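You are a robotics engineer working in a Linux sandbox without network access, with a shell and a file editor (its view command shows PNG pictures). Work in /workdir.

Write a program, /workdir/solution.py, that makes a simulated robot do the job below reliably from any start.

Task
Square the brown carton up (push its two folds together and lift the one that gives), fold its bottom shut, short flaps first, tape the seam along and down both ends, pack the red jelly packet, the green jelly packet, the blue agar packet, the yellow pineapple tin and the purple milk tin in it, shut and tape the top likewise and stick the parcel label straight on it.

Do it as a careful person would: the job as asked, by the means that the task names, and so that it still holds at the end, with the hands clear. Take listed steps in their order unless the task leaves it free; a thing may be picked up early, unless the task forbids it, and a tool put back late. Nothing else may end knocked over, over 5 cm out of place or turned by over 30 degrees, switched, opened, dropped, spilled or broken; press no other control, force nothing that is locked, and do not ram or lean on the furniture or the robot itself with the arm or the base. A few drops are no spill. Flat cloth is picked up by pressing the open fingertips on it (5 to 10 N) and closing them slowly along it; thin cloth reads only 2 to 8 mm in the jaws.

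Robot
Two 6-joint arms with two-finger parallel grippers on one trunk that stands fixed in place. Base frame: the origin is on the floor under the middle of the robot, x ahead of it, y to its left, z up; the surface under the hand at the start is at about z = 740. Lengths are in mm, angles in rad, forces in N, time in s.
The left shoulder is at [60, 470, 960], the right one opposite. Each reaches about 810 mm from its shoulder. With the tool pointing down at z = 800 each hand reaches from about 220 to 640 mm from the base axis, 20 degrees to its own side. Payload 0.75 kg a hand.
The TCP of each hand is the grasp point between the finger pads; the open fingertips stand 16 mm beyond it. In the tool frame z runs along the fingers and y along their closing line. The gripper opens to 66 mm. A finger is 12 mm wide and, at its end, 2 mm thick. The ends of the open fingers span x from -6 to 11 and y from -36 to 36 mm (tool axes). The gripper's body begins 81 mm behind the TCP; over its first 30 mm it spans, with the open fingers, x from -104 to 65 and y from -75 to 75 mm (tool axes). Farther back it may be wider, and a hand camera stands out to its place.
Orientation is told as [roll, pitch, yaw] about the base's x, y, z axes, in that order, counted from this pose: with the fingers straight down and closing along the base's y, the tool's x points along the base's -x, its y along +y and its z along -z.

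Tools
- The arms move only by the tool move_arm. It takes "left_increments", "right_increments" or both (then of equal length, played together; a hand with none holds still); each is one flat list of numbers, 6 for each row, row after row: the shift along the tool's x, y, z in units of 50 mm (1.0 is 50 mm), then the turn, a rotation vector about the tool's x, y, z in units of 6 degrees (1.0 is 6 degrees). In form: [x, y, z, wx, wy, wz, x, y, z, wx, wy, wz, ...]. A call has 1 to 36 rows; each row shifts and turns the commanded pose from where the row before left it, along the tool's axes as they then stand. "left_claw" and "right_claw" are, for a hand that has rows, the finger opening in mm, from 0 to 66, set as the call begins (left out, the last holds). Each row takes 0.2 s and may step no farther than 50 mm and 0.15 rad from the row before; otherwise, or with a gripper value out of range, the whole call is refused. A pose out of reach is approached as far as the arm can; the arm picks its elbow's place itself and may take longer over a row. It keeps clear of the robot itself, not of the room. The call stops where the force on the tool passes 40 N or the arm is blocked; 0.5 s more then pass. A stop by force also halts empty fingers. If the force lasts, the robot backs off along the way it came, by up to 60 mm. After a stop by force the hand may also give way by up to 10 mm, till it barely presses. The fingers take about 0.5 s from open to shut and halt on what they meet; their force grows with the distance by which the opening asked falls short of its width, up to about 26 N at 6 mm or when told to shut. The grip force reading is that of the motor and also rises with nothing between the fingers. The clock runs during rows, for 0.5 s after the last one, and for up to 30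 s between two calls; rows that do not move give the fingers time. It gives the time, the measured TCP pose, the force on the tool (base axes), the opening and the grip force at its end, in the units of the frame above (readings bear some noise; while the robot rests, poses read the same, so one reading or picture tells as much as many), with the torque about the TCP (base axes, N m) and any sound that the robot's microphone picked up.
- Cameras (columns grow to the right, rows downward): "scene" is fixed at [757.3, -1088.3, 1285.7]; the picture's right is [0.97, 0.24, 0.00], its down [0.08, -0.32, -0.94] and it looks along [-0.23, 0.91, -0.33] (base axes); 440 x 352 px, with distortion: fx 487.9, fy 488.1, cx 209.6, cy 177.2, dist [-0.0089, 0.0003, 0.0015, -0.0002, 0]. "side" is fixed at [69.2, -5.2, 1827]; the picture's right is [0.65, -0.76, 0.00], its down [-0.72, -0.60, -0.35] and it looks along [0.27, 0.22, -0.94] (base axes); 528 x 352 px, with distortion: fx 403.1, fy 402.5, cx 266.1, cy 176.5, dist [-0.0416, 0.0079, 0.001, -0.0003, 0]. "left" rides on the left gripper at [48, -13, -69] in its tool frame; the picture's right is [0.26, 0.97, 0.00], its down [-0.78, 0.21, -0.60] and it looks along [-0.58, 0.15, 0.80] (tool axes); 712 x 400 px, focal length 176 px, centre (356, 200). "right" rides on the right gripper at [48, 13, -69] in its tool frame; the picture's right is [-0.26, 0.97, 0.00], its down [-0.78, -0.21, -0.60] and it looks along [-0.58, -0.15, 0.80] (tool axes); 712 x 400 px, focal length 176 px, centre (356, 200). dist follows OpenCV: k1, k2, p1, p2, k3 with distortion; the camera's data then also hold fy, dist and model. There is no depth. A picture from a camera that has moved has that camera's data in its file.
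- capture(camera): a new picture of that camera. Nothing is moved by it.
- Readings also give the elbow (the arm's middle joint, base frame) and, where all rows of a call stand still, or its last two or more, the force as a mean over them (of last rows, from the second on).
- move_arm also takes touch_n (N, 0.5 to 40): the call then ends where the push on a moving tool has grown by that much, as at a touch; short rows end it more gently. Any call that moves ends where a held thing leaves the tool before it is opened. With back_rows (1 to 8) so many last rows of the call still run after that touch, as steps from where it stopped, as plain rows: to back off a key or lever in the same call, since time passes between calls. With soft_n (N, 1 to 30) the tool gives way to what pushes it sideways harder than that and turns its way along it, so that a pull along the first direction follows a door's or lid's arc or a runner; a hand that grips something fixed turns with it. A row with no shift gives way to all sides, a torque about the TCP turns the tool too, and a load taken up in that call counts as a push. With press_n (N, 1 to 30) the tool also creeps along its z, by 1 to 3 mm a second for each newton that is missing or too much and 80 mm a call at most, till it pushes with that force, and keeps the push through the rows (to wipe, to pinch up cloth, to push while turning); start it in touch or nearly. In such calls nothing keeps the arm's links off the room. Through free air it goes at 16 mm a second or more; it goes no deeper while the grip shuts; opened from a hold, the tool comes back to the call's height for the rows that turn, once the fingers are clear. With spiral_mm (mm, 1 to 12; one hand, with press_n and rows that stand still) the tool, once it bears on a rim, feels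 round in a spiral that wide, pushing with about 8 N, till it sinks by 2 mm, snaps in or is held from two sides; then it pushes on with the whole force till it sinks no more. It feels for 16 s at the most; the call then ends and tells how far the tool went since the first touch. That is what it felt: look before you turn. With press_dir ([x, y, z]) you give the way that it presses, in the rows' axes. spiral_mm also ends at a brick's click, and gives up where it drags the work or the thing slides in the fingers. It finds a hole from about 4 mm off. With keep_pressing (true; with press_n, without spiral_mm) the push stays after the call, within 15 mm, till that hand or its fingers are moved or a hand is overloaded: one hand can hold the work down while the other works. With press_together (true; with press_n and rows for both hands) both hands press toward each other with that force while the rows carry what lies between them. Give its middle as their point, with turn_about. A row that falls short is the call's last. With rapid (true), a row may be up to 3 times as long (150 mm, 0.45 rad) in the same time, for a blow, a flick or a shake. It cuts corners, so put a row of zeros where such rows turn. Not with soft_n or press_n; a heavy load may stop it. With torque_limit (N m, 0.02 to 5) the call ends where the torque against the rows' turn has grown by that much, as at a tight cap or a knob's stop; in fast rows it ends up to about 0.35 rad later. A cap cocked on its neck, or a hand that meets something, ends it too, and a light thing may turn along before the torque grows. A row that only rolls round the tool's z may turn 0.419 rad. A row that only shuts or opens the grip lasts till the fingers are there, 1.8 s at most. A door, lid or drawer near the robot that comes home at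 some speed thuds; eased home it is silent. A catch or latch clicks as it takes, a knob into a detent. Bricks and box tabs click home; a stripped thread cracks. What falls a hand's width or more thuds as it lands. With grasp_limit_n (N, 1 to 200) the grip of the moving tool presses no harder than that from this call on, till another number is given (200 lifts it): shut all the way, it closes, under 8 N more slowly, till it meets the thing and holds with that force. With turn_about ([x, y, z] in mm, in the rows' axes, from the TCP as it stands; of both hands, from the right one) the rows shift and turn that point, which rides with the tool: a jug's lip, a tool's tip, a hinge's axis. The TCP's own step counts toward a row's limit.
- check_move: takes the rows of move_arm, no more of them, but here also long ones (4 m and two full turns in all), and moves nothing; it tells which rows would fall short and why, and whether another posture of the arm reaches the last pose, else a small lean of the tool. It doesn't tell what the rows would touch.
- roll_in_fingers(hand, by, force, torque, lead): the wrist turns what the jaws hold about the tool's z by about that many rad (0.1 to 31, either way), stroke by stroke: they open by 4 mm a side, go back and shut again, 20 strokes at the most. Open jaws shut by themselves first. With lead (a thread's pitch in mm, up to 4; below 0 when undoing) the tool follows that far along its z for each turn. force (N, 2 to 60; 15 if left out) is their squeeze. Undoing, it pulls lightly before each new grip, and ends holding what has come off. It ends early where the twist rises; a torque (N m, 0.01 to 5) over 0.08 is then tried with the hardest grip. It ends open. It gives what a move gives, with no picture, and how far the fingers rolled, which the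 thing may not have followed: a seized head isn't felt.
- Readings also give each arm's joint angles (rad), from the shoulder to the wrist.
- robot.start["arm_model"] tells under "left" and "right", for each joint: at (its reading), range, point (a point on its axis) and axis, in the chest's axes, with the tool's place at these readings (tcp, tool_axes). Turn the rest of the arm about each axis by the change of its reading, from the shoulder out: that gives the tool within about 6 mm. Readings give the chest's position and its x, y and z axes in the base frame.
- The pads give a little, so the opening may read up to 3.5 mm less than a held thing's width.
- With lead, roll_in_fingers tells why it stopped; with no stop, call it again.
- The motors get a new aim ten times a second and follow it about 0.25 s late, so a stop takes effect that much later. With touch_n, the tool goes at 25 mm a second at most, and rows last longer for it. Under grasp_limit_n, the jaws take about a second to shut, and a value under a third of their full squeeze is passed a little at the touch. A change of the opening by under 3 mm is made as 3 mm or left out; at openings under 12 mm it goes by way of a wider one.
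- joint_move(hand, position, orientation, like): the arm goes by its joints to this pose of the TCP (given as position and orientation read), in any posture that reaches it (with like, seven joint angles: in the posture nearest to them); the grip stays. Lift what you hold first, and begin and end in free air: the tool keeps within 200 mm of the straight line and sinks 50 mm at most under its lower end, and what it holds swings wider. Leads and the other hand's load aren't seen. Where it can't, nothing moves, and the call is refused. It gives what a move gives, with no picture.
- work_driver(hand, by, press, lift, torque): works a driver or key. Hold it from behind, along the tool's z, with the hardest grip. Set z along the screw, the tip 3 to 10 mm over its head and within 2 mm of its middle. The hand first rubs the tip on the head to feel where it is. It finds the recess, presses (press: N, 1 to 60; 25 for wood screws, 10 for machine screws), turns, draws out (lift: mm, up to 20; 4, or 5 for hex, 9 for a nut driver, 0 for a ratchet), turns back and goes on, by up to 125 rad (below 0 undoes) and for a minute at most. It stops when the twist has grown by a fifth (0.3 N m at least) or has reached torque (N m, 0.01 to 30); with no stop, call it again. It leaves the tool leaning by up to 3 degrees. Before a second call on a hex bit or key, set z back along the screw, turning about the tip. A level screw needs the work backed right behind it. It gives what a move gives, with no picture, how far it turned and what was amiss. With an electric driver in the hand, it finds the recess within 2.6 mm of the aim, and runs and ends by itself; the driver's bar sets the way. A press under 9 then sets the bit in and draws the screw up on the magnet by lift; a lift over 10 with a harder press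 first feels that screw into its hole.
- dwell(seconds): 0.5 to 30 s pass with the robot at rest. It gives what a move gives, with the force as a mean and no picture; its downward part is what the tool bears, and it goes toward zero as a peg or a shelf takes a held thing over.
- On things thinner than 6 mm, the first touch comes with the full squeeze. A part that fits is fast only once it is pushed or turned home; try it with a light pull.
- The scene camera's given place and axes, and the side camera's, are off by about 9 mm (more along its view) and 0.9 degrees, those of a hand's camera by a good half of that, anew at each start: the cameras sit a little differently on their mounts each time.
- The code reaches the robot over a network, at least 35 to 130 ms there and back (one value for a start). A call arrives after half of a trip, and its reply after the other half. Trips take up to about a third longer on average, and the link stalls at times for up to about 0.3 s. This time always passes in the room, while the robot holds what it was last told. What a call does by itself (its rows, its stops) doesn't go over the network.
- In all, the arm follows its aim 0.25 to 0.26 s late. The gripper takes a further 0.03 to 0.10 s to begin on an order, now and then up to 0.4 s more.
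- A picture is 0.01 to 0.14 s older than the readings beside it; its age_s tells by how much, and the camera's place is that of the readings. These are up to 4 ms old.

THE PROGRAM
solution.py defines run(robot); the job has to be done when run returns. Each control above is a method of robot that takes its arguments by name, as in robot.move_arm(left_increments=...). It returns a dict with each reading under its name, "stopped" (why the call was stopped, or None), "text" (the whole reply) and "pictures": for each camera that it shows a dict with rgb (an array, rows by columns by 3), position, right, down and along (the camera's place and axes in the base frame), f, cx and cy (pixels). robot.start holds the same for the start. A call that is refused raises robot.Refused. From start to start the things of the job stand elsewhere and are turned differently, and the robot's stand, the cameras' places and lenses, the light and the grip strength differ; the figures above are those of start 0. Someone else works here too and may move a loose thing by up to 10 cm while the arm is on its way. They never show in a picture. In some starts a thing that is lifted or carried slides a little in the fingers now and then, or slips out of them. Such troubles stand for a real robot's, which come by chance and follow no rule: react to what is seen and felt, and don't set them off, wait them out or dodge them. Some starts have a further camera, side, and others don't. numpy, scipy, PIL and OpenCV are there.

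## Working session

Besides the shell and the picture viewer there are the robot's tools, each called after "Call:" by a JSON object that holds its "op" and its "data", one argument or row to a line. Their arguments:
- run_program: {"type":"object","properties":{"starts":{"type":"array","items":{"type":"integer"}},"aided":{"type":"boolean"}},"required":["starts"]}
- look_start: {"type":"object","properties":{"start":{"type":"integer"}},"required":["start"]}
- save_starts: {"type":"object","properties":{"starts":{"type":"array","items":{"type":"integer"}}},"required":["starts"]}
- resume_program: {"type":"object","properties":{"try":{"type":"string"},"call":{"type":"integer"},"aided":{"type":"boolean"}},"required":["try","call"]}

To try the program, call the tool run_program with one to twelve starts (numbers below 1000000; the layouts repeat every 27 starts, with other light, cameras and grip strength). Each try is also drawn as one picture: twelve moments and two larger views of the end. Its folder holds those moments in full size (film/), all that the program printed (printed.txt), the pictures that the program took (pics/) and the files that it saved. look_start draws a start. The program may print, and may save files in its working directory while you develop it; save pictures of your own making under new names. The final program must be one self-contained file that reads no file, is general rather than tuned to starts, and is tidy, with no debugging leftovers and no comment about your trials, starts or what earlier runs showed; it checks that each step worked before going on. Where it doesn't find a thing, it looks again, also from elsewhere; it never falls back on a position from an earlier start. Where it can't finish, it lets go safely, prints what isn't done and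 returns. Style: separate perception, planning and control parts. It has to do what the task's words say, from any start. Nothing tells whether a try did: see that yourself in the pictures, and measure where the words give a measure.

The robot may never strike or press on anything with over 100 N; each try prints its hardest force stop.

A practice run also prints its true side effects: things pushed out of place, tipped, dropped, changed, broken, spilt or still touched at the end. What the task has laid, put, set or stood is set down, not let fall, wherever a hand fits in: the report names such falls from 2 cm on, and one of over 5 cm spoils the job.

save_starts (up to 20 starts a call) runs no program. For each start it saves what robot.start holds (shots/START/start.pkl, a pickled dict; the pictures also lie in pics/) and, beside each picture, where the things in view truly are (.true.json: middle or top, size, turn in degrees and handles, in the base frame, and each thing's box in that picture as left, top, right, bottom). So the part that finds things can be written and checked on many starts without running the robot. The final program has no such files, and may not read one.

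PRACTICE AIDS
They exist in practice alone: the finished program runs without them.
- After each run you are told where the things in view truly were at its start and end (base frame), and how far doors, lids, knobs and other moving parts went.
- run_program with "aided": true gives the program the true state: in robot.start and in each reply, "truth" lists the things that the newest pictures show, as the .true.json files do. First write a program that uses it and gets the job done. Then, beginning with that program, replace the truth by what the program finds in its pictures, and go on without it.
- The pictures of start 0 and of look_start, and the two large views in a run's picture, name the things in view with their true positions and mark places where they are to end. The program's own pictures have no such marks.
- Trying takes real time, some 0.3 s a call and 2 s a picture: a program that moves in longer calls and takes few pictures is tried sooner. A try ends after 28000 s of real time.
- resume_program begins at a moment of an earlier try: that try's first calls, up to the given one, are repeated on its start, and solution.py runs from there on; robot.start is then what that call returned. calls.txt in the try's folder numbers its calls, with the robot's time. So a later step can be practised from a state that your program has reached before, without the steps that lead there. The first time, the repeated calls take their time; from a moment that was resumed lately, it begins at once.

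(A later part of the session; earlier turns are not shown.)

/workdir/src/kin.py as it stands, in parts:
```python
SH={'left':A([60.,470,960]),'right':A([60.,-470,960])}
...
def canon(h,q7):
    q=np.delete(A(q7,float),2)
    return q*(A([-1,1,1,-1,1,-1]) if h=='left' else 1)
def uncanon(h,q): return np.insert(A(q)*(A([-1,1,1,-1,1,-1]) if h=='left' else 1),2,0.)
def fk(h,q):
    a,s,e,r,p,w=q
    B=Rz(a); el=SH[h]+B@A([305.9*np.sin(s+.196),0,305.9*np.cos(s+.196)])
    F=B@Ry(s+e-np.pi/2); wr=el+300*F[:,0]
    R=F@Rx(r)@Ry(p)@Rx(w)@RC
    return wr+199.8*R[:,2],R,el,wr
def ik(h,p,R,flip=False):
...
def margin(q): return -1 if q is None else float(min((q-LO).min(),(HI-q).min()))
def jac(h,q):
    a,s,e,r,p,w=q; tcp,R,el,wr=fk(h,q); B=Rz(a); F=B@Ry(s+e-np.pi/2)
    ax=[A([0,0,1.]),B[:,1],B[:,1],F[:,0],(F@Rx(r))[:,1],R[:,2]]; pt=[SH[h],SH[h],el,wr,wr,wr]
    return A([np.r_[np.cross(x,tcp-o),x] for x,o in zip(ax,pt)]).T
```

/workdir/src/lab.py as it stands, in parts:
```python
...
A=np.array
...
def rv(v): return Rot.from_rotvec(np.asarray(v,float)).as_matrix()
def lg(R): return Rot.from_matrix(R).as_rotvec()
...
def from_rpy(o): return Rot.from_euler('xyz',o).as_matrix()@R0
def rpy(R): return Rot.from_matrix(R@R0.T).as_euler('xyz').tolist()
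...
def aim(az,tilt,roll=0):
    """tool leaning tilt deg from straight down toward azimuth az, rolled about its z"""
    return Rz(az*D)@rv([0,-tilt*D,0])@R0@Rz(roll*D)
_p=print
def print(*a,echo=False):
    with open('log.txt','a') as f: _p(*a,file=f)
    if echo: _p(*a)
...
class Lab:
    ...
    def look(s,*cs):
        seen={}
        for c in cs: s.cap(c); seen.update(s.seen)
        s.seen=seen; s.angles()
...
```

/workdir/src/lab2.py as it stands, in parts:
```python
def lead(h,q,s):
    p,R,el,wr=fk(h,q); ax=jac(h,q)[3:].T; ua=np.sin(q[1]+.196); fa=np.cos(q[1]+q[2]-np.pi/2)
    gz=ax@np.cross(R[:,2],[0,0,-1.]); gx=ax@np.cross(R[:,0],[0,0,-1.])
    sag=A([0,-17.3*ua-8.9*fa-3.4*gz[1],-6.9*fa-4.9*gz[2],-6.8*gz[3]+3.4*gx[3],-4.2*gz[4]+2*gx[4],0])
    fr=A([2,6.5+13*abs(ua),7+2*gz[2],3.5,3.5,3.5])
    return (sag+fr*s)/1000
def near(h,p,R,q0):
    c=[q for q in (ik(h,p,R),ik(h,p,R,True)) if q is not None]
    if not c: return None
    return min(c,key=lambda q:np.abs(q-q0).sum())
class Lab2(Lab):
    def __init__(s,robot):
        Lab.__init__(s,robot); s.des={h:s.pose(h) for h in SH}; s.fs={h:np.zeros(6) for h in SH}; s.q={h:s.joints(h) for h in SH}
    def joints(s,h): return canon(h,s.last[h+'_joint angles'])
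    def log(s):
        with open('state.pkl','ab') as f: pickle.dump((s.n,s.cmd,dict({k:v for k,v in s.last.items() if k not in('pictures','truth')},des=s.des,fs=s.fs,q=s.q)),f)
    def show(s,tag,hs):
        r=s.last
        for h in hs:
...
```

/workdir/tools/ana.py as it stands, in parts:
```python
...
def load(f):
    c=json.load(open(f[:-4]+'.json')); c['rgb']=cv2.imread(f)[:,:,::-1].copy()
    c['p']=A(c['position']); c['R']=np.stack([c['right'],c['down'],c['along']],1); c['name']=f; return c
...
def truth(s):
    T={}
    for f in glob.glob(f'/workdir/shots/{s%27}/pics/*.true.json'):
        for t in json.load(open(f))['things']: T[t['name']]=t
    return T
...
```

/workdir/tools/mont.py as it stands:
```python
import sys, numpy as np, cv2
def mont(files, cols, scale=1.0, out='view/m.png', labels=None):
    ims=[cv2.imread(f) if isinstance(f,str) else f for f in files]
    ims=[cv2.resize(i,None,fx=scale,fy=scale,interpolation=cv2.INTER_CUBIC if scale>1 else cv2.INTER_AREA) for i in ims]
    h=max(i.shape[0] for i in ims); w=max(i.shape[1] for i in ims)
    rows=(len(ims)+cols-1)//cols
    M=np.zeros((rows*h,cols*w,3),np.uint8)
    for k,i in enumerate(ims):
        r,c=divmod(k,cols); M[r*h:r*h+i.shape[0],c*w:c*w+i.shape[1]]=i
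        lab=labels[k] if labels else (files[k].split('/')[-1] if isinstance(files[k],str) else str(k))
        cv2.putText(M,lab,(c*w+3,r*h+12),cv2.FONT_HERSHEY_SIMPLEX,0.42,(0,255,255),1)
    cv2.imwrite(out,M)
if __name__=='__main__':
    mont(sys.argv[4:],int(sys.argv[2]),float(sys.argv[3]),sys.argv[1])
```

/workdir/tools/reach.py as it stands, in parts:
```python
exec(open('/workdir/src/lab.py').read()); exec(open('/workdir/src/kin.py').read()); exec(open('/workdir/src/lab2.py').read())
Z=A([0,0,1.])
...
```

```bash
cd /workdir; cat > tools/calfit.py <<'E'
exec(open('/workdir/tools/ana.py').read())
np.set_printoptions(precision=2,suppress=True,linewidth=200)
def grav(h,q):
    p,R,el,wr=fk(h,q); J=jac(h,q); ax=J[3:].T; pt=[SH[h],SH[h],el,wr,wr,wr]
    ms=[(0.8,(SH[h]+el)/2,1),(0.7,(el+wr)/2,2),(0.9,wr+100*R[:,2]-15*R[:,0],5)]
    return A([sum(m*9.81e-3*np.dot(np.cross(c-pt[j],[0,0,-1]),ax[j]) for m,c,l in ms if l>=j) for j in range(6)])
def pred(r,x,use):
    h=r['h']; q=r['q']; g=r['g']
    dq=x[:6]*D*use[0]+use[1]*x[6:12]*D*g/A([1,5,3,.7,.7,.15])+use[2]*x[12:18]*D*np.tanh(g/A([1,.3,.3,.1,.1,.03]))+use[3]*x[24:30]*D*(q-A([np.sign(q[0]),.4,1.5,0,1,0]))
    p0,R0_=fk(h,q)[:2]; p1,R1=fk(h,q+dq)[:2]
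    cp=R0_.T@(r['p0']-p0)+x[18:21]*use[4]; cR=rv(x[21:24]*D*use[4])@R0_.T@r['R0']
    return p1+R1@cp+x[30:33]*use[5],R1@cR
for s in (1,7):
  o=pickle.load(open(f'/tmp/pnp{s}.pkl','rb'))
  for h in ('left','right'):
    rs=[r for r in o if r['h']==h and r['k']>60 and r['e']<.3 and np.linalg.norm(r['p']-r['p0'])<32]
    for r in rs:
        r['g']=grav(h,r['q']); C=np.linalg.inv(r['H']+1e-6*np.eye(6))*4+np.diag([.5,.5,.5,.3,.3,.3])**2; r['W']=np.linalg.cholesky(np.linalg.inv(C)).T
    for use in ((0,0,0,0,1,0),(1,0,0,0,1,0),(1,1,0,0,1,0),(1,0,1,0,1,0),(1,1,1,0,1,0),(1,0,0,1,1,0),(1,1,1,1,1,1)):
        def err(x): return [np.r_[r['p']-p,300*lg(r['R']@R.T)] for r in rs for p,R in [pred(r,x,use)]]
        def res(x): return np.r_[np.concatenate([r['W']@e for r,e in zip(rs,err(x))]),x/A([2]*18+[5]*3+[1]*3+[1]*6+[5]*3)]
        f=least_squares(res,np.zeros(33),loss='cauchy',f_scale=2); x=f.x; E=A(err(x))
        print(s,h[0],len(rs),use,'cost %.0f'%f.cost,'med|dp| %.1f'%np.median(np.linalg.norm(E[:,:3],axis=1)),'dR %.2f'%(np.median(np.linalg.norm(E[:,3:],axis=1))/300/D),*[x[a:b] for (a,b),u in zip(((0,6),(6,12),(12,18),(24,30),(18,24),(30,33)),use) if u and sum(use)<5])
E
python3 tools/calfit.py
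```

```text
1 l 20 (0, 0, 0, 0, 1, 0) cost 311 med|dp| 6.1 dR 2.28 [-2.77 -4.22 -0.04  0.73 -1.01 -0.08]
1 l 20 (1, 0, 0, 0, 1, 0) cost 51 med|dp| 5.1 dR 0.52 [-1.07 -0.67  1.16  1.45 -2.32 -1.23] [-1.09 -2.68  1.33  0.5  -0.   -0.14]
1 l 20 (1, 1, 0, 0, 1, 0) cost 41 med|dp| 4.5 dR 0.63 [-1.11 -2.4   1.92  1.52 -2.55 -1.25] [-0.    0.55  0.    0.48  0.37 -0.32] [-1.64 -2.93  5.59  0.46 -0.07 -0.14]
1 l 20 (1, 0, 1, 0, 1, 0) cost 51 med|dp| 5.1 dR 0.51 [-1.08 -0.34  0.6   1.46 -2.3  -1.26] [-0.   -0.34  0.6  -0.02 -0.08 -0.09] [-1.06 -2.73  1.25  0.49  0.02 -0.15]
1 l 20 (1, 1, 1, 0, 1, 0) cost 38 med|dp| 4.4 dR 0.69 [-1.12 -1.26  0.98  1.52 -2.52 -1.23] [ 0.    0.56  0.03  0.52  0.69 -1.19] [ 0.   -1.26  0.98  0.01 -0.17  0.32] [-1.85 -3.06  6.09  0.43 -0.05 -0.14]
1 l 20 (1, 0, 0, 1, 1, 0) cost 39 med|dp| 4.5 dR 0.68 [-1.12 -1.87  2.13  1.51 -2.5  -1.22] [ 0.27  0.12 -0.46 -0.48 -0.53 -0.01] [-1.82 -2.65  6.75  0.53  0.06 -0.15]
1 l 20 (1, 1, 1, 1, 1, 1) cost 32 med|dp| 4.1 dR 0.62
1 r 20 (0, 0, 0, 0, 1, 0) cost 188 med|dp| 5.4 dR 0.97 [ 0.67  0.66 -3.47  0.    0.18 -0.15]
1 r 20 (1, 0, 0, 0, 1, 0) cost 51 med|dp| 5.2 dR 0.66 [-0.02  0.09  0.14  0.22 -0.93 -0.42] [ 2.49  0.02 -5.56  0.17  0.46 -0.04]
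1 r 20 (1, 1, 0, 0, 1, 0) cost 50 med|dp| 4.9 dR 0.62 [-0.04 -0.16  0.46  0.23 -0.94 -0.46] [ 0.    0.04 -0.16  0.17  0.09  0.13] [ 2.37  0.18 -4.55  0.17  0.46 -0.05]
1 r 20 (1, 0, 1, 0, 1, 0) cost 50 med|dp| 5.1 dR 0.65 [-0.03  0.    0.09  0.22 -0.91 -0.43] [-0.    0.    0.09  0.07 -0.    0.03] [ 2.36  0.1  -5.08  0.18  0.46 -0.04]
1 r 20 (1, 1, 1, 0, 1, 0) cost 50 med|dp| 5.0 dR 0.65 [-0.03 -0.08  0.2   0.22 -0.93 -0.45] [ 0.    0.04 -0.11  0.08  0.15  0.61] [ 0.   -0.08  0.2   0.05 -0.04 -0.18] [ 2.31  0.19 -4.61  0.18  0.47 -0.05]
1 r 20 (1, 0, 0, 1, 1, 0) cost 49 med|dp| 5.0 dR 0.67 [-0.05  0.13  0.17  0.23 -1.04 -0.42] [-0.23 -0.23 -0.23 -0.08 -0.17 -0.04] [ 2.61  0.   -6.01  0.16  0.44 -0.04]
1 r 20 (1, 1, 1, 1, 1, 1) cost 42 med|dp| 5.1 dR 0.81
7 l 22 (0, 0, 0, 0, 1, 0) cost 157 med|dp| 9.0 dR 1.12 [-2.72 -5.58 -0.06 -1.03  0.1  -0.78]
7 l 22 (1, 0, 0, 0, 1, 0) cost 51 med|dp| 4.4 dR 0.72 [ 0.42 -0.32  0.3  -0.66  0.14 -0.1 ] [-0.62 -2.98  1.24 -0.46 -0.24 -0.04]
7 l 22 (1, 1, 0, 0, 1, 0) cost 50 med|dp| 4.4 dR 0.71 [ 0.42 -0.32  0.1  -0.66  0.11 -0.1 ] [ 0.   -0.02  0.19  0.02 -0.   -0.23] [-0.56 -2.87  1.41 -0.45 -0.26 -0.04]
7 l 22 (1, 0, 1, 0, 1, 0) cost 50 med|dp| 4.5 dR 0.71 [ 0.42 -0.16  0.15 -0.66  0.14 -0.09] [ 0.   -0.16  0.15 -0.   -0.01 -0.1 ] [-0.53 -2.83  1.23 -0.44 -0.26 -0.05]
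7 l 22 (1, 1, 1, 0, 1, 0) cost 48 med|dp| 4.6 dR 0.73 [ 0.41 -0.22  0.05 -0.66  0.11 -0.09] [-0.    0.    0.27  0.    0.37 -0.  ] [ 0.   -0.22  0.05  0.03 -0.22 -0.1 ] [-0.66 -2.78  1.81 -0.46 -0.29 -0.04]
7 l 22 (1, 0, 0, 1, 1, 0) cost 47 med|dp| 4.6 dR 0.69 [ 0.41 -0.48  0.56 -0.65 -0.12 -0.12] [-0.14 -0.26 -0.32 -0.03 -0.32 -0.01] [-0.47 -3.23  1.82 -0.52 -0.28 -0.06]
7 l 22 (1, 1, 1, 1, 1, 1) cost 36 med|dp| 4.1 dR 0.67
7 r 20 (0, 0, 0, 0, 1, 0) cost 247 med|dp| 8.4 dR 1.42 [-1.85 -3.56 -1.74 -0.28 -0.5  -1.3 ]
7 r 20 (1, 0, 0, 0, 1, 0) cost 31 med|dp| 4.1 dR 0.66 [ 0.35 -0.17  0.51 -0.34 -1.48 -0.66] [-4.81  0.69 -1.3  -0.2  -0.34 -0.21]
7 r 20 (1, 1, 0, 0, 1, 0) cost 29 med|dp| 4.3 dR 0.59 [ 0.33 -0.43  0.42 -0.33 -1.58 -0.66] [-0.    0.13  0.19 -0.05  0.07  0.3 ] [-4.89  0.86 -1.17 -0.16 -0.34 -0.21]
7 r 20 (1, 0, 1, 0, 1, 0) cost 30 med|dp| 4.1 dR 0.63 [ 0.34 -0.06  0.24 -0.34 -1.5  -0.63] [ 0.   -0.06  0.24 -0.06  0.01  0.14] [-4.95  0.66 -1.63 -0.21 -0.31 -0.2 ]
7 r 20 (1, 1, 1, 0, 1, 0) cost 27 med|dp| 4.3 dR 0.60 [ 0.32 -0.21  0.14 -0.34 -1.59 -0.65] [ 0.    0.12  0.31  0.04  0.19 -1.02] [ 0.   -0.21  0.14 -0.07 -0.07  0.44] [-4.93  0.95 -1.21 -0.16 -0.32 -0.21]
7 r 20 (1, 0, 0, 1, 1, 0) cost 28 med|dp| 4.0 dR 0.55 [ 0.28 -0.    0.54 -0.32 -1.65 -0.68] [-0.17 -0.08 -0.14  0.19  0.    0.08] [-4.82  0.89 -2.77 -0.18 -0.34 -0.23]
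7 r 20 (1, 1, 1, 1, 1, 1) cost 26 med|dp| 3.7 dR 0.52
```

```bash
cd /workdir; cat > src/lab3.py <<'E'
Z=A([0,0,1.]); HANDS=('left','right')
class Fault(Exception): pass
def box(yaw): U=A([np.cos(yaw*D),np.sin(yaw*D),0]); return U,np.cross(Z,U)
def path(P): return {h:[p[h] for p in P] for h in P[0]}
OFF7={'left':A([.42,-.32,.3,-.66,.14,-.1])*D,'right':A([.35,-.17,.51,-.34,-1.48,-.66])*D}
class Lab3(Lab):
    def __init__(s,robot,off=None):
        s.r=robot; s.last=robot.start; s.n=0; s.off=off or OFF7
        s.truth={t['name']:t for t in robot.start.get('truth',[])}
        s.cmd,s.des,s.q,s.fs={},{},{},{}; s.load={h:0. for h in SH}
        for h in SH: s.sync(h)
    def read(s,h): return A(s.last[h+'_position'],float),from_rpy(s.last[h+'_orientation'])
    def joints(s,h): return canon(h,s.last[h+'_joint angles'])+s.off[h]
    def pose(s,h): return fk(h,s.joints(h))[:2]
    def sync(s,h): s.cmd[h]=s.read(h); s.des[h]=s.pose(h); s.q[h]=s.joints(h); s.fs[h]=np.zeros(6)
    def log(s):
        with open('state.pkl','ab') as f: pickle.dump((s.n,dict(s.cmd),dict({k:v for k,v in s.last.items() if k not in('pictures','truth')},des=s.des,fs=s.fs,q=s.q,load=s.load)),f)
    def show(s,tag,hs):
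        r=s.last
        for h in hs:
            p,R=s.pose(h); c,C=s.des[h]
            print(f"#{s.n} {tag} {h[0]} p={np.round(p).astype(int)} e={p-c} er={lg(R@C.T)/D} F={np.round(r[h+'_force']).astype(int)} g={r[h+'_finger_gap']:.0f}/{r[h+'_finger_force']:.0f} q={np.round(s.joints(h),2).tolist()}", (r['stopped'] or '')[:90], *[f'{k}:{v}' for k,v in r.items() if 'sound' in k or 'hear' in k or 'microph' in k])
    def aimat(s,h,q,f):
        c=q-s.off[h]+lead(h,q,f)
        if s.load[h]: c=c+jac(h,q)[2]*s.load[h]/1000/A([1e9,190,190,90,90,90])
        return fk(h,c)[:2]
    def jm(s,h,p,R,flip=False,tag='jm'):
        q=ik(h,p,R,flip)
        if margin(q)<0: raise Fault(f'jm unreachable {h} {p} {q}')
        c=s.aimat(h,q,np.zeros(6))
        s.last=s.r.joint_move(hand=h,position=c[0].tolist(),orientation=rpy(c[1]),like=uncanon(h,q).tolist())
        s.n+=1; s.cmd[h]=c; s.des[h]=(A(p,float),R); s.q[h]=q; s.fs[h]=np.zeros(6); s.show(tag,[h]); s.log()
        if s.last['stopped']: raise Fault(s.last['stopped'])
    def move(s,left=None,right=None,step=25,turn=0.1,tag='',hold=0,may_stop=False,**kw):
        ways={h:([w] if isinstance(w,tuple) else list(w)) for h,w in (('left',left),('right',right)) if w is not None}
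        m=max(len(w) for w in ways.values()); ways={h:w+[w[-1]]*(m-len(w)) for h,w in ways.items()}
        cnt=np.ones(m,int)
        for h,w in ways.items():
            p,R=s.des[h]
            for i,(q,Q) in enumerate(w):
                cnt[i]=max(cnt[i],np.ceil(max(np.linalg.norm(A(q)-p)/step,np.linalg.norm(lg(R.T@Q))/turn)-1e-6)); p,R=A(q,float),Q
        P={}
        for h,w in ways.items():
            p,R=s.des[h]; j=s.q[h]; f=s.fs[h]; P[h]=[]
            for (q,Q),n in zip(w,cnt):
                q=A(q,float); t=lg(R.T@Q)
                for k in range(1,n+1):
                    d=(p+(q-p)*k/n,R@rv(t*k/n)); j2=near(h,*d,j)
                    if margin(j2)<.02 or np.abs(j2-j).max()>.6 or j2[2]<.42: raise Fault(f'ik {h} {tag} {d[0]} {None if j2 is None else np.round(j2,2).tolist()} from {np.round(j,2).tolist()}')
                    f=np.clip(f+(j2-j)/.004,-1,1); j=j2
                    P[h].append((s.aimat(h,j,f),d,j,f))
                p,R=q,Q
            P[h]+=[P[h][-1]]*hold
        N=len(P[h])
        for a in range(0,N,36):
            args=dict(kw)
            for h in ways:
                p,R=s.cmd[h]; inc=[]
                for (q,Q),*_ in P[h][a:a+36]:
                    inc+=list(R.T@(q-p)/50)+list(lg(R.T@Q)/(6*D)); p,R=q,Q
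                args[h+'_increments']=[float(x) for x in inc]; s.cmd[h],s.des[h],s.q[h],s.fs[h]=P[h][a:a+36][-1]
            s.last=s.r.move_arm(**args); s.n+=1
            short=[l for l in s.last['text'].split('\n') if 'out of reach' in l]
            if short: s.show(tag,ways); raise Fault(str(short))
            if s.last['stopped']:
                s.show(tag,ways)
                for h in ways: s.sync(h)
                s.log()
                if may_stop: return s.last
                raise Fault(s.last['stopped'])
        s.show(tag,ways); s.log(); return s.last
    def claw(s,h,g,n=4,**kw): return s.move(**{h:s.des[h],h+'_claw':g},hold=n-1,tag='claw',**kw)
    def by(s,h,d,**kw): return s.move(**{h:(s.des[h][0]+d,s.des[h][1])},**kw)
    def wait(s,t): s.last=s.r.dwell(seconds=t); s.n+=1; s.log()
def resume(robot,run,n,off=None):
    f=open(sorted(__import__('glob').glob(f'/workdir/runs/{run:03d}_*'))[0]+'/state.pkl','rb'); L=Lab3(robot,off)
    while True:
        try: k,c,r=pickle.load(f)
        except EOFError: break
        if k<=n: L.cmd,L.des,L.fs,L.q=c,r['des'],r['fs'],r['q']; L.last=r; L.load=r.get('load',L.load)
    if 'load' not in L.last:
        for h in SH: L.q[h]=L.q[h]+L.off[h]; L.des[h]=fk(h,L.q[h])[:2]
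    L.n=n; L.log(); return L
class Dry:
    """stands in for the robot so that a plan's reach can be checked offline"""
    def __init__(s,last): s.start=last; s.l=dict(last,text='',stopped=None,pictures={c:None for c in('left','right','scene','side')})
    def __getattr__(s,n): return lambda **k: s.l
def run(robot):
    try: job(robot)
    except Fault as e: print('FAULT',e,echo=True) if print is not _p else _p('FAULT',e)
E
python3 - <<'E'
s=open('/workdir/src/lab2.py').read()
open('/workdir/src/lead.py','w').write(s[:s.index('class Lab2')])
E
cat > tools/mk3.sh <<'E'
#!/bin/bash
# builds solution.py from the lab parts and dry-runs it for reach
cd /workdir; cat src/lab.py src/kin.py src/lead.py src/lab3.py "$@" > solution.py
mkdir -p /tmp/dry; cd /tmp/dry; python3 - <<'P' | grep -v '^#\|^ *{' | cut -c1-300
import pickle
exec(open('/workdir/solution.py').read())
DRY=True
run(Dry(pickle.load(open('/workdir/shots/7/start.pkl','rb')))); print('dry done')
P
E
chmod +x tools/mk3.sh
cat > exp/f6.py <<'E'
DRY=False
def job(robot):
    L=resume(robot,24,66)
    def hands(C,yaw,a,t0=60,back=0,half=107):
        U,V=box(yaw); R=aim(yaw+90,t0-a); G=C+rv(-a*D*U)@(-102*V)
        return {h:(G-s*half*U-back*R[:,2],R) for h,s in (('left',1),('right',-1))}
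    C1=A([396,0,861.]); C2=A([392,-85,861.]); yaw=-78
    L.move(**path([hands(C1+Z*8,-85,90,110),hands(C2+Z*8,yaw,90,118),hands(C2-Z*2,yaw,90,118)]),step=10)
    L.move(**hands(C2,yaw,90,118),left_claw=30,right_claw=30,hold=4)
    def ft(u,z,tilt):
        o={}
        for h,s in (('left',1),('right',-1)):
            R=aim(yaw+90-90*s,tilt); o[h]=(C-s*u*U+z*Z-R@A([11,0,16]),R)
        return o
    L.move(**hands(C2+Z*40,yaw,90,125)); L.look('scene')
    C=C2*[1,1,0]
    if not DRY: C=A([*L.truth['brown carton inside']['top'][:2],0]); yaw=L.truth['brown carton']['yaw']
    U,V=box(yaw); print(C,yaw)
    L.move(**path([ft(142,995,28),ft(142,955,25)]),left_claw=20,right_claw=20)
    L.move(**path([ft(120,955,25),ft(95,948,25),ft(78,932,25),ft(70,908,25)]),step=10); L.look('scene')
    L.move(**path([ft(74,885,22),ft(84,870,20),ft(92,864,20)]),step=8); L.look('scene')
    L.wait(15); L.look('scene')
    L.move(**path([ft(80,900,22),ft(90,950,25),ft(110,1000,30)]),step=15); L.look('scene')
    def tip(u,v,z,az,tilt): R=aim(az,tilt); return (C+u*U+v*V+z*Z-R@A([0,0,16]),R)
    lt=lambda u,v,z:tip(u,v-29,z,yaw,45)
    rt=lambda u,v,z:tip(u,v,z,yaw+160,42)
    L.move(left=[lt(-60,-100,1005),lt(0,-100,960)],right=[rt(60,120,1005),rt(0,115,960)],left_claw=56,right_claw=8); L.look('scene')
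    for ph in (10,25,45,70,88):
        r=55; v=76.5-r*np.sin(ph*D)+5*np.cos(ph*D); z=906+r*np.cos(ph*D)+7*np.sin(ph*D); u=max(0,ph-25)*.5
        L.move(left=lt(-u,-v,z),right=rt(u,v+8,z),step=8,tag=str(ph)); L.look('scene')
E
tools/mk3.sh exp/f6.py
```

```text
[392. -85.   0.] -78
dry done
```

```bash
cd /workdir; ls; cat exp/f6.py; cat src/lab3.py
```

```text
__pycache__
exp
pics
runs
shots
solution.py
src
start0
tools
view
DRY=False
def job(robot):
    L=resume(robot,24,66)
    def hands(C,yaw,a,t0=60,back=0,half=107):
        U,V=box(yaw); R=aim(yaw+90,t0-a); G=C+rv(-a*D*U)@(-102*V)
        return {h:(G-s*half*U-back*R[:,2],R) for h,s in (('left',1),('right',-1))}
    C1=A([396,0,861.]); C2=A([392,-85,861.]); yaw=-78
    L.move(**path([hands(C1+Z*8,-85,90,110),hands(C2+Z*8,yaw,90,118),hands(C2-Z*2,yaw,90,118)]),step=10)
    L.move(**hands(C2,yaw,90,118),left_claw=30,right_claw=30,hold=4)
    def ft(u,z,tilt):
        o={}
        for h,s in (('left',1),('right',-1)):
            R=aim(yaw+90-90*s,tilt); o[h]=(C-s*u*U+z*Z-R@A([11,0,16]),R)
        return o
    L.move(**hands(C2+Z*40,yaw,90,125)); L.look('scene')
    C=C2*[1,1,0]
    if not DRY: C=A([*L.truth['brown carton inside']['top'][:2],0]); yaw=L.truth['brown carton']['yaw']
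    U,V=box(yaw); print(C,yaw)
    L.move(**path([ft(142,995,28),ft(142,955,25)]),left_claw=20,right_claw=20)
    L.move(**path([ft(120,955,25),ft(95,948,25),ft(78,932,25),ft(70,908,25)]),step=10); L.look('scene')
    L.move(**path([ft(74,885,22),ft(84,870,20),ft(92,864,20)]),step=8); L.look('scene')
    L.wait(15); L.look('scene')
    L.move(**path([ft(80,900,22),ft(90,950,25),ft(110,1000,30)]),step=15); L.look('scene')
    def tip(u,v,z,az,tilt): R=aim(az,tilt); return (C+u*U+v*V+z*Z-R@A([0,0,16]),R)
    lt=lambda u,v,z:tip(u,v-29,z,yaw,45)
    rt=lambda u,v,z:tip(u,v,z,yaw+160,42)
    L.move(left=[lt(-60,-100,1005),lt(0,-100,960)],right=[rt(60,120,1005),rt(0,115,960)],left_claw=56,right_claw=8); L.look('scene')
    for ph in (10,25,45,70,88):
        r=55; v=76.5-r*np.sin(ph*D)+5*np.cos(ph*D); z=906+r*np.cos(ph*D)+7*np.sin(ph*D); u=max(0,ph-25)*.5
        L.move(left=lt(-u,-v,z),right=rt(u,v+8,z),step=8,tag=str(ph)); L.look('scene')
Z=A([0,0,1.]); HANDS=('left','right')
class Fault(Exception): pass
def box(yaw): U=A([np.cos(yaw*D),np.sin(yaw*D),0]); return U,np.cross(Z,U)
def path(P): return {h:[p[h] for p in P] for h in P[0]}
OFF7={'left':A([.42,-.32,.3,-.66,.14,-.1])*D,'right':A([.35,-.17,.51,-.34,-1.48,-.66])*D}
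class Lab3(Lab):
    def __init__(s,robot,off=None):
        s.r=robot; s.last=robot.start; s.n=0; s.off=off or OFF7
        s.truth={t['name']:t for t in robot.start.get('truth',[])}
        s.cmd,s.des,s.q,s.fs={},{},{},{}; s.load={h:0. for h in SH}
        for h in SH: s.sync(h)
    def read(s,h): return A(s.last[h+'_position'],float),from_rpy(s.last[h+'_orientation'])
    def joints(s,h): return canon(h,s.last[h+'_joint angles'])+s.off[h]
    def pose(s,h): return fk(h,s.joints(h))[:2]
    def sync(s,h): s.cmd[h]=s.read(h); s.des[h]=s.pose(h); s.q[h]=s.joints(h); s.fs[h]=np.zeros(6)
    def log(s):
        with open('state.pkl','ab') as f: pickle.dump((s.n,dict(s.cmd),dict({k:v for k,v in s.last.items() if k not in('pictures','truth')},des=s.des,fs=s.fs,q=s.q,load=s.load)),f)
    def show(s,tag,hs):
        r=s.last
        for h in hs:
            p,R=s.pose(h); c,C=s.des[h]
            print(f"#{s.n} {tag} {h[0]} p={np.round(p).astype(int)} e={p-c} er={lg(R@C.T)/D} F={np.round(r[h+'_force']).astype(int)} g={r[h+'_finger_gap']:.0f}/{r[h+'_finger_force']:.0f} q={np.round(s.joints(h),2).tolist()}", (r['stopped'] or '')[:90], *[f'{k}:{v}' for k,v in r.items() if 'sound' in k or 'hear' in k or 'microph' in k])
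    def aimat(s,h,q,f):
        c=q-s.off[h]+lead(h,q,f)
        if s.load[h]: c=c+jac(h,q)[2]*s.load[h]/1000/A([1e9,190,190,90,90,90])
        return fk(h,c)[:2]
    def jm(s,h,p,R,flip=False,tag='jm'):
        q=ik(h,p,R,flip)
        if margin(q)<0: raise Fault(f'jm unreachable {h} {p} {q}')
        c=s.aimat(h,q,np.zeros(6))
        s.last=s.r.joint_move(hand=h,position=c[0].tolist(),orientation=rpy(c[1]),like=uncanon(h,q).tolist())
        s.n+=1; s.cmd[h]=c; s.des[h]=(A(p,float),R); s.q[h]=q; s.fs[h]=np.zeros(6); s.show(tag,[h]); s.log()
        if s.last['stopped']: raise Fault(s.last['stopped'])
    def move(s,left=None,right=None,step=25,turn=0.1,tag='',hold=0,may_stop=False,**kw):
        ways={h:([w] if isinstance(w,tuple) else list(w)) for h,w in (('left',left),('right',right)) if w is not None}
        m=max(len(w) for w in ways.values()); ways={h:w+[w[-1]]*(m-len(w)) for h,w in ways.items()}
        cnt=np.ones(m,int)
        for h,w in ways.items():
            p,R=s.des[h]
            for i,(q,Q) in enumerate(w):
                cnt[i]=max(cnt[i],np.ceil(max(np.linalg.norm(A(q)-p)/step,np.linalg.norm(lg(R.T@Q))/turn)-1e-6)); p,R=A(q,float),Q
        P={}
        for h,w in ways.items():
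            p,R=s.des[h]; j=s.q[h]; f=s.fs[h]; P[h]=[]
            for (q,Q),n in zip(w,cnt):
                q=A(q,float); t=lg(R.T@Q)
                for k in range(1,n+1):
                    d=(p+(q-p)*k/n,R@rv(t*k/n)); j2=near(h,*d,j)
                    if margin(j2)<.02 or np.abs(j2-j).max()>.6 or j2[2]<.42: raise Fault(f'ik {h} {tag} {d[0]} {None if j2 is None else np.round(j2,2).tolist()} from {np.round(j,2).tolist()}')
                    f=np.clip(f+(j2-j)/.004,-1,1); j=j2
                    P[h].append((s.aimat(h,j,f),d,j,f))
                p,R=q,Q
            P[h]+=[P[h][-1]]*hold
        N=len(P[h])
        for a in range(0,N,36):
            args=dict(kw)
            for h in ways:
                p,R=s.cmd[h]; inc=[]
                for (q,Q),*_ in P[h][a:a+36]:
                    inc+=list(R.T@(q-p)/50)+list(lg(R.T@Q)/(6*D)); p,R=q,Q
                args[h+'_increments']=[float(x) for x in inc]; s.cmd[h],s.des[h],s.q[h],s.fs[h]=P[h][a:a+36][-1]
            s.last=s.r.move_arm(**args); s.n+=1
            short=[l for l in s.last['text'].split('\n') if 'out of reach' in l]
            if short: s.show(tag,ways); raise Fault(str(short))
            if s.last['stopped']:
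                s.show(tag,ways)
                for h in ways: s.sync(h)
                s.log()
                if may_stop: return s.last
                raise Fault(s.last['stopped'])
        s.show(tag,ways); s.log(); return s.last
    def claw(s,h,g,n=4,**kw): return s.move(**{h:s.des[h],h+'_claw':g},hold=n-1,tag='claw',**kw)
    def by(s,h,d,**kw): return s.move(**{h:(s.des[h][0]+d,s.des[h][1])},**kw)
    def wait(s,t): s.last=s.r.dwell(seconds=t); s.n+=1; s.log()
def resume(robot,run,n,off=None):
    f=open(sorted(__import__('glob').glob(f'/workdir/runs/{run:03d}_*'))[0]+'/state.pkl','rb'); L=Lab3(robot,off)
    while True:
        try: k,c,r=pickle.load(f)
        except EOFError: break
        if k<=n: L.cmd,L.des,L.fs,L.q=c,r['des'],r['fs'],r['q']; L.last=r; L.load=r.get('load',L.load)
    if 'load' not in L.last:
        for h in SH: L.q[h]=L.q[h]+L.off[h]; L.des[h]=fk(h,L.q[h])[:2]
    L.n=n; L.log(); return L
class Dry:
    """stands in for the robot so that a plan's reach can be checked offline"""
    def __init__(s,last): s.start=last; s.l=dict(last,text='',stopped=None,pictures={c:None for c in('left','right','scene','side')})
    def __getattr__(s,n): return lambda **k: s.l
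def run(robot):
    try: job(robot)
    except Fault as e: print('FAULT',e,echo=True) if print is not _p else _p('FAULT',e)
```

```bash
cd /workdir; cat src/lab.py; cat src/kin.py; cat tools/mk3.sh; cat tools/lg.sh; cat tools/vs.py
```

```text
import numpy as np, time, json, os, pickle
from scipy.spatial.transform import Rotation as Rot
np.set_printoptions(precision=1,suppress=True,linewidth=200)
R0=np.diag([-1.,1,-1]); D=np.pi/180
A=np.array
def unit(v): v=np.asarray(v,float); return v/np.linalg.norm(v)
def rv(v): return Rot.from_rotvec(np.asarray(v,float)).as_matrix()
def lg(R): return Rot.from_matrix(R).as_rotvec()
def Rz(a): return rv([0,0,a])
def from_rpy(o): return Rot.from_euler('xyz',o).as_matrix()@R0
def rpy(R): return Rot.from_matrix(R@R0.T).as_euler('xyz').tolist()
def frame(z,y=None,x=None):
    z=unit(z)
    if y is not None: y=unit(A(y,float)-z*np.dot(y,z)); x=np.cross(y,z)
    else: x=unit(A(x,float)-z*np.dot(x,z)); y=np.cross(z,x)
    return np.stack([x,y,z],1)
def aim(az,tilt,roll=0):
    """tool leaning tilt deg from straight down toward azimuth az, rolled about its z"""
    return Rz(az*D)@rv([0,-tilt*D,0])@R0@Rz(roll*D)
_p=print
def print(*a,echo=False):
    with open('log.txt','a') as f: _p(*a,file=f)
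    if echo: _p(*a)
if not os.getcwd().startswith('/workdir/runs'): print=_p
class Lab:
    def __init__(s,robot,cmd=None):
        s.r=robot; s.last=robot.start; s.n=0
        s.cmd={h:s.pose(h) for h in ('left','right')} if cmd is None else cmd
        s.truth={t['name']:t for t in robot.start.get('truth',[])}
    def pose(s,h): return A(s.last[h+'_position'],float),from_rpy(s.last[h+'_orientation'])
    def show(s,tag,hs):
        r=s.last
        for h in hs:
            p,R=s.pose(h); c,C=s.cmd[h]
            print(f"#{s.n} {tag} t={r['time']} {h[0]} p={p} e={p-c} er={lg(R@C.T)/D} F={A(r[h+'_force'])} g={r[h+'_finger_gap']}/{r[h+'_finger_force']} q={np.round(np.delete(r[h+'_joint angles'],2),2).tolist()}", (r['stopped'] or '')[:70], r.get('sound','') )
    def rows(s,h,way,step,turn):
        p,R=s.cmd[h]; out=[]
        for q,Q in way:
            q=A(q,float); w=lg(R.T@Q)
            n=max(1,int(np.ceil(max(np.linalg.norm(q-p)/step,np.linalg.norm(w)/turn)-1e-6)))
            out.append((q,Q,n)); p,R=q,Q
        return out
    def move(s,left=None,right=None,step=25,turn=0.1,tag='',hold=0,**kw):
        ways={h:w for h,w in (('left',left),('right',right)) if w is not None}
        ways={h:([w] if isinstance(w,tuple) else list(w)) for h,w in ways.items()}
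        m=max(len(w) for w in ways.values())
        ways={h:w+[w[-1]]*(m-len(w)) for h,w in ways.items()}
        seg={h:s.rows(h,w,step,turn) for h,w in ways.items()}
        P={h:[] for h in ways}
        for h in ways:
            p,R=s.cmd[h]
            for i in range(m):
                n=max(seg[g][i][2] for g in ways); q,Q,_=seg[h][i]; w=lg(R.T@Q)
                for k in range(1,n+1): P[h].append((p+(q-p)*k/n,R@rv(w*k/n)))
                p,R=q,Q
            P[h]+=[P[h][-1]]*hold
        N=len(next(iter(P.values())))
        for h in ways:
            mg=[max(margin(ik(h,*x)),margin(ik(h,*x,True))) for x in P[h]]
            if min(mg)<0: print('  !! unreachable',h,tag,int(np.argmin(mg)),'of',N,P[h][int(np.argmin(mg))][0])
        for a in range(0,N,36):
            args=dict(kw)
            for h in ways:
                p,R=s.cmd[h]; inc=[]
                for q,Q in P[h][a:a+36]:
                    inc+=list(R.T@(q-p)/50)+list(lg(R.T@Q)/(6*D)); p,R=q,Q
                args[h+'_increments']=[float(x) for x in inc]; s.cmd[h]=(p,R)
            s.last=s.r.move_arm(**args); s.n+=1
            short=[k for k in s.last if 'out of reach' in k]
            if short:
                print('  !!',[l for l in s.last['text'].split('\n') if 'out of reach' in l])
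                for k in short: s.cmd[k.split()[0]]=s.pose(k.split()[0])
            if s.last['stopped']:
                s.show(tag,ways)
                for h in ways: s.cmd[h]=s.pose(h)
                s.log(); return s.last
        s.show(tag,ways); s.log(); return s.last
    def log(s):
        with open('state.pkl','ab') as f: pickle.dump((s.n,s.cmd,{k:v for k,v in s.last.items() if k not in('pictures','truth')}),f)
    def jm(s,h,p,R,like=None,tag='jm'):
        kw={} if like is None else {'like':[float(x) for x in like]}
        try: s.last=s.r.joint_move(hand=h,position=[float(x) for x in p],orientation=rpy(R),**kw)
        except s.r.Refused as e: print('refused',h,p,e); return None
        s.n+=1; s.cmd[h]=(A(p,float),R); s.show(tag,[h]); s.log(); return s.last
    def claw(s,h,g,n=4,**kw): return s.move(**{h:s.cmd[h],h+'_claw':g},hold=n-1,tag='claw',**kw)
    def cap(s,c):
        r=s.r.capture(camera=c); s.n+=1
        s.seen={t['name']:t for t in r.get('truth',[])}; s.truth.update(s.seen); s.log()
        return r['pictures'][c]
    def angles(s):
        print('   ',{n.replace('brown carton ',''):t['now'] for n,t in sorted(s.seen.items()) if 'now' in t},[(n,t['centre'],t['yaw'],t['tilt']) for n,t in s.seen.items() if n in('brown carton','red tape gun')])

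    def settle(s,h,p,R,n=2,**kw):
        for i in range(n):
            m,M=s.pose(h); c,C=s.cmd[h]
            if np.linalg.norm(m-p)<1.5: break
            s.move(**{h:(c+(p-m),rv(lg(R@M.T))@C)},tag='settle',**kw)
    def look(s,*cs):
        seen={}
        for c in cs: s.cap(c); seen.update(s.seen)
        s.seen=seen; s.angles()
def resume(robot,run,n):
    f=open([p for p in __import__('glob').glob(f'/workdir/runs/{run:03d}_*')][0]+'/state.pkl','rb'); cmd=None
    while True:
        try: k,c,r=pickle.load(f)
        except EOFError: break
        if k<=n: cmd=c
    L=Lab(robot,cmd); L.n=n; L.log(); return L
SH={'left':A([60.,470,960]),'right':A([60.,-470,960])}
LO=A([-3.054,-1.815,0.035,-3.054,-1.832,-3.054]); HI=A([3.054,1.2217,3.106,3.054,2.199,3.054])
RC=A([[0,0,1.],[0,1,0],[-1,0,0]])
def Ry(a): return rv([0,a,0])
def Rx(a): return rv([a,0,0])
def canon(h,q7):
    q=np.delete(A(q7,float),2)
    return q*(A([-1,1,1,-1,1,-1]) if h=='left' else 1)
def uncanon(h,q): return np.insert(A(q)*(A([-1,1,1,-1,1,-1]) if h=='left' else 1),2,0.)
def fk(h,q):
    a,s,e,r,p,w=q
    B=Rz(a); el=SH[h]+B@A([305.9*np.sin(s+.196),0,305.9*np.cos(s+.196)])
    F=B@Ry(s+e-np.pi/2); wr=el+300*F[:,0]
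    R=F@Rx(r)@Ry(p)@Rx(w)@RC
    return wr+199.8*R[:,2],R,el,wr
def ik(h,p,R,flip=False):
    d=A(p,float)-199.8*R[:,2]-SH[h]; a=np.arctan2(d[1],d[0]); rr=np.hypot(d[0],d[1]); L=np.linalg.norm(d)
    c=(L*L-305.9**2-300**2)/(2*305.9*300)
    if abs(c)>1: return None
    b=np.arccos(c); s=np.arctan2(rr,d[2])-np.arctan2(300*np.sin(b),305.9+300*np.cos(b))-.196; e=b+.196
    M=(Rz(a)@Ry(s+e-np.pi/2)).T@R@RC.T
    pit=np.arccos(np.clip(M[0,0],-1,1))*(-1 if flip else 1); sg=np.sign(pit) or 1
    r=np.arctan2(sg*M[1,0],-sg*M[2,0]); w=np.arctan2(sg*M[0,1],sg*M[0,2])
    return A([a,s,e,r,pit,w])
def margin(q): return -1 if q is None else float(min((q-LO).min(),(HI-q).min()))
def jac(h,q):
    a,s,e,r,p,w=q; tcp,R,el,wr=fk(h,q); B=Rz(a); F=B@Ry(s+e-np.pi/2)
    ax=[A([0,0,1.]),B[:,1],B[:,1],F[:,0],(F@Rx(r))[:,1],R[:,2]]; pt=[SH[h],SH[h],el,wr,wr,wr]
    return A([np.r_[np.cross(x,tcp-o),x] for x,o in zip(ax,pt)]).T
#!/bin/bash
# builds solution.py from the lab parts and dry-runs it for reach
cd /workdir; cat src/lab.py src/kin.py src/lead.py src/lab3.py "$@" > solution.py
mkdir -p /tmp/dry; cd /tmp/dry; python3 - <<'P' | grep -v '^#\|^ *{' | cut -c1-300
import pickle
exec(open('/workdir/solution.py').read())
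DRY=True
run(Dry(pickle.load(open('/workdir/shots/7/start.pkl','rb')))); print('dry done')
P
#!/bin/bash
d=$(ls -d /workdir/runs/* | tail -1); cat $d/log.txt | sed -e 's/ q=\[[^]]*\]//' -e 's/ er=\[[^]]*\]//' -e "s/'//g" -e 's/ bottom flap/B/g' -e 's/ top flap/T/g' -e 's/ wall/W/g' -e 's/\.0\b//g' -e 's/  */ /g' -e 's/brown carton/C/g' -e 's/red tape gun/G/' -e 's/[a-z]*[BT]: -\?0\(\.[0-9]\)\?\(, \|}\)//g' -e 's/backW: [0-9.]*, \(.*\(leftW\|rightW\)\)/\1/' -e 's/leftW: [0-9.]*, \(.*rightW\)/\1/'
import cv2,sys,glob,numpy as np
sys.path.insert(0,'/workdir/tools')
from mont import mont
# usage: vs.py run cam last cols scale [x0 y0 x1 y1]
a=sys.argv; d=sorted(glob.glob(f'/workdir/runs/{int(a[1]):03d}_*'))[0]
fs=sorted(glob.glob(f'{d}/pics/*{a[2]}.png'))[-int(a[3]):]
c=[int(x) for x in a[6:10]] or [0,0,999,999]
mont([cv2.imread(f)[c[1]:c[3],c[0]:c[2]] for f in fs],int(a[4]),float(a[5]),'/workdir/view/a.png',[f.split('/')[-1][:3] for f in fs])
```

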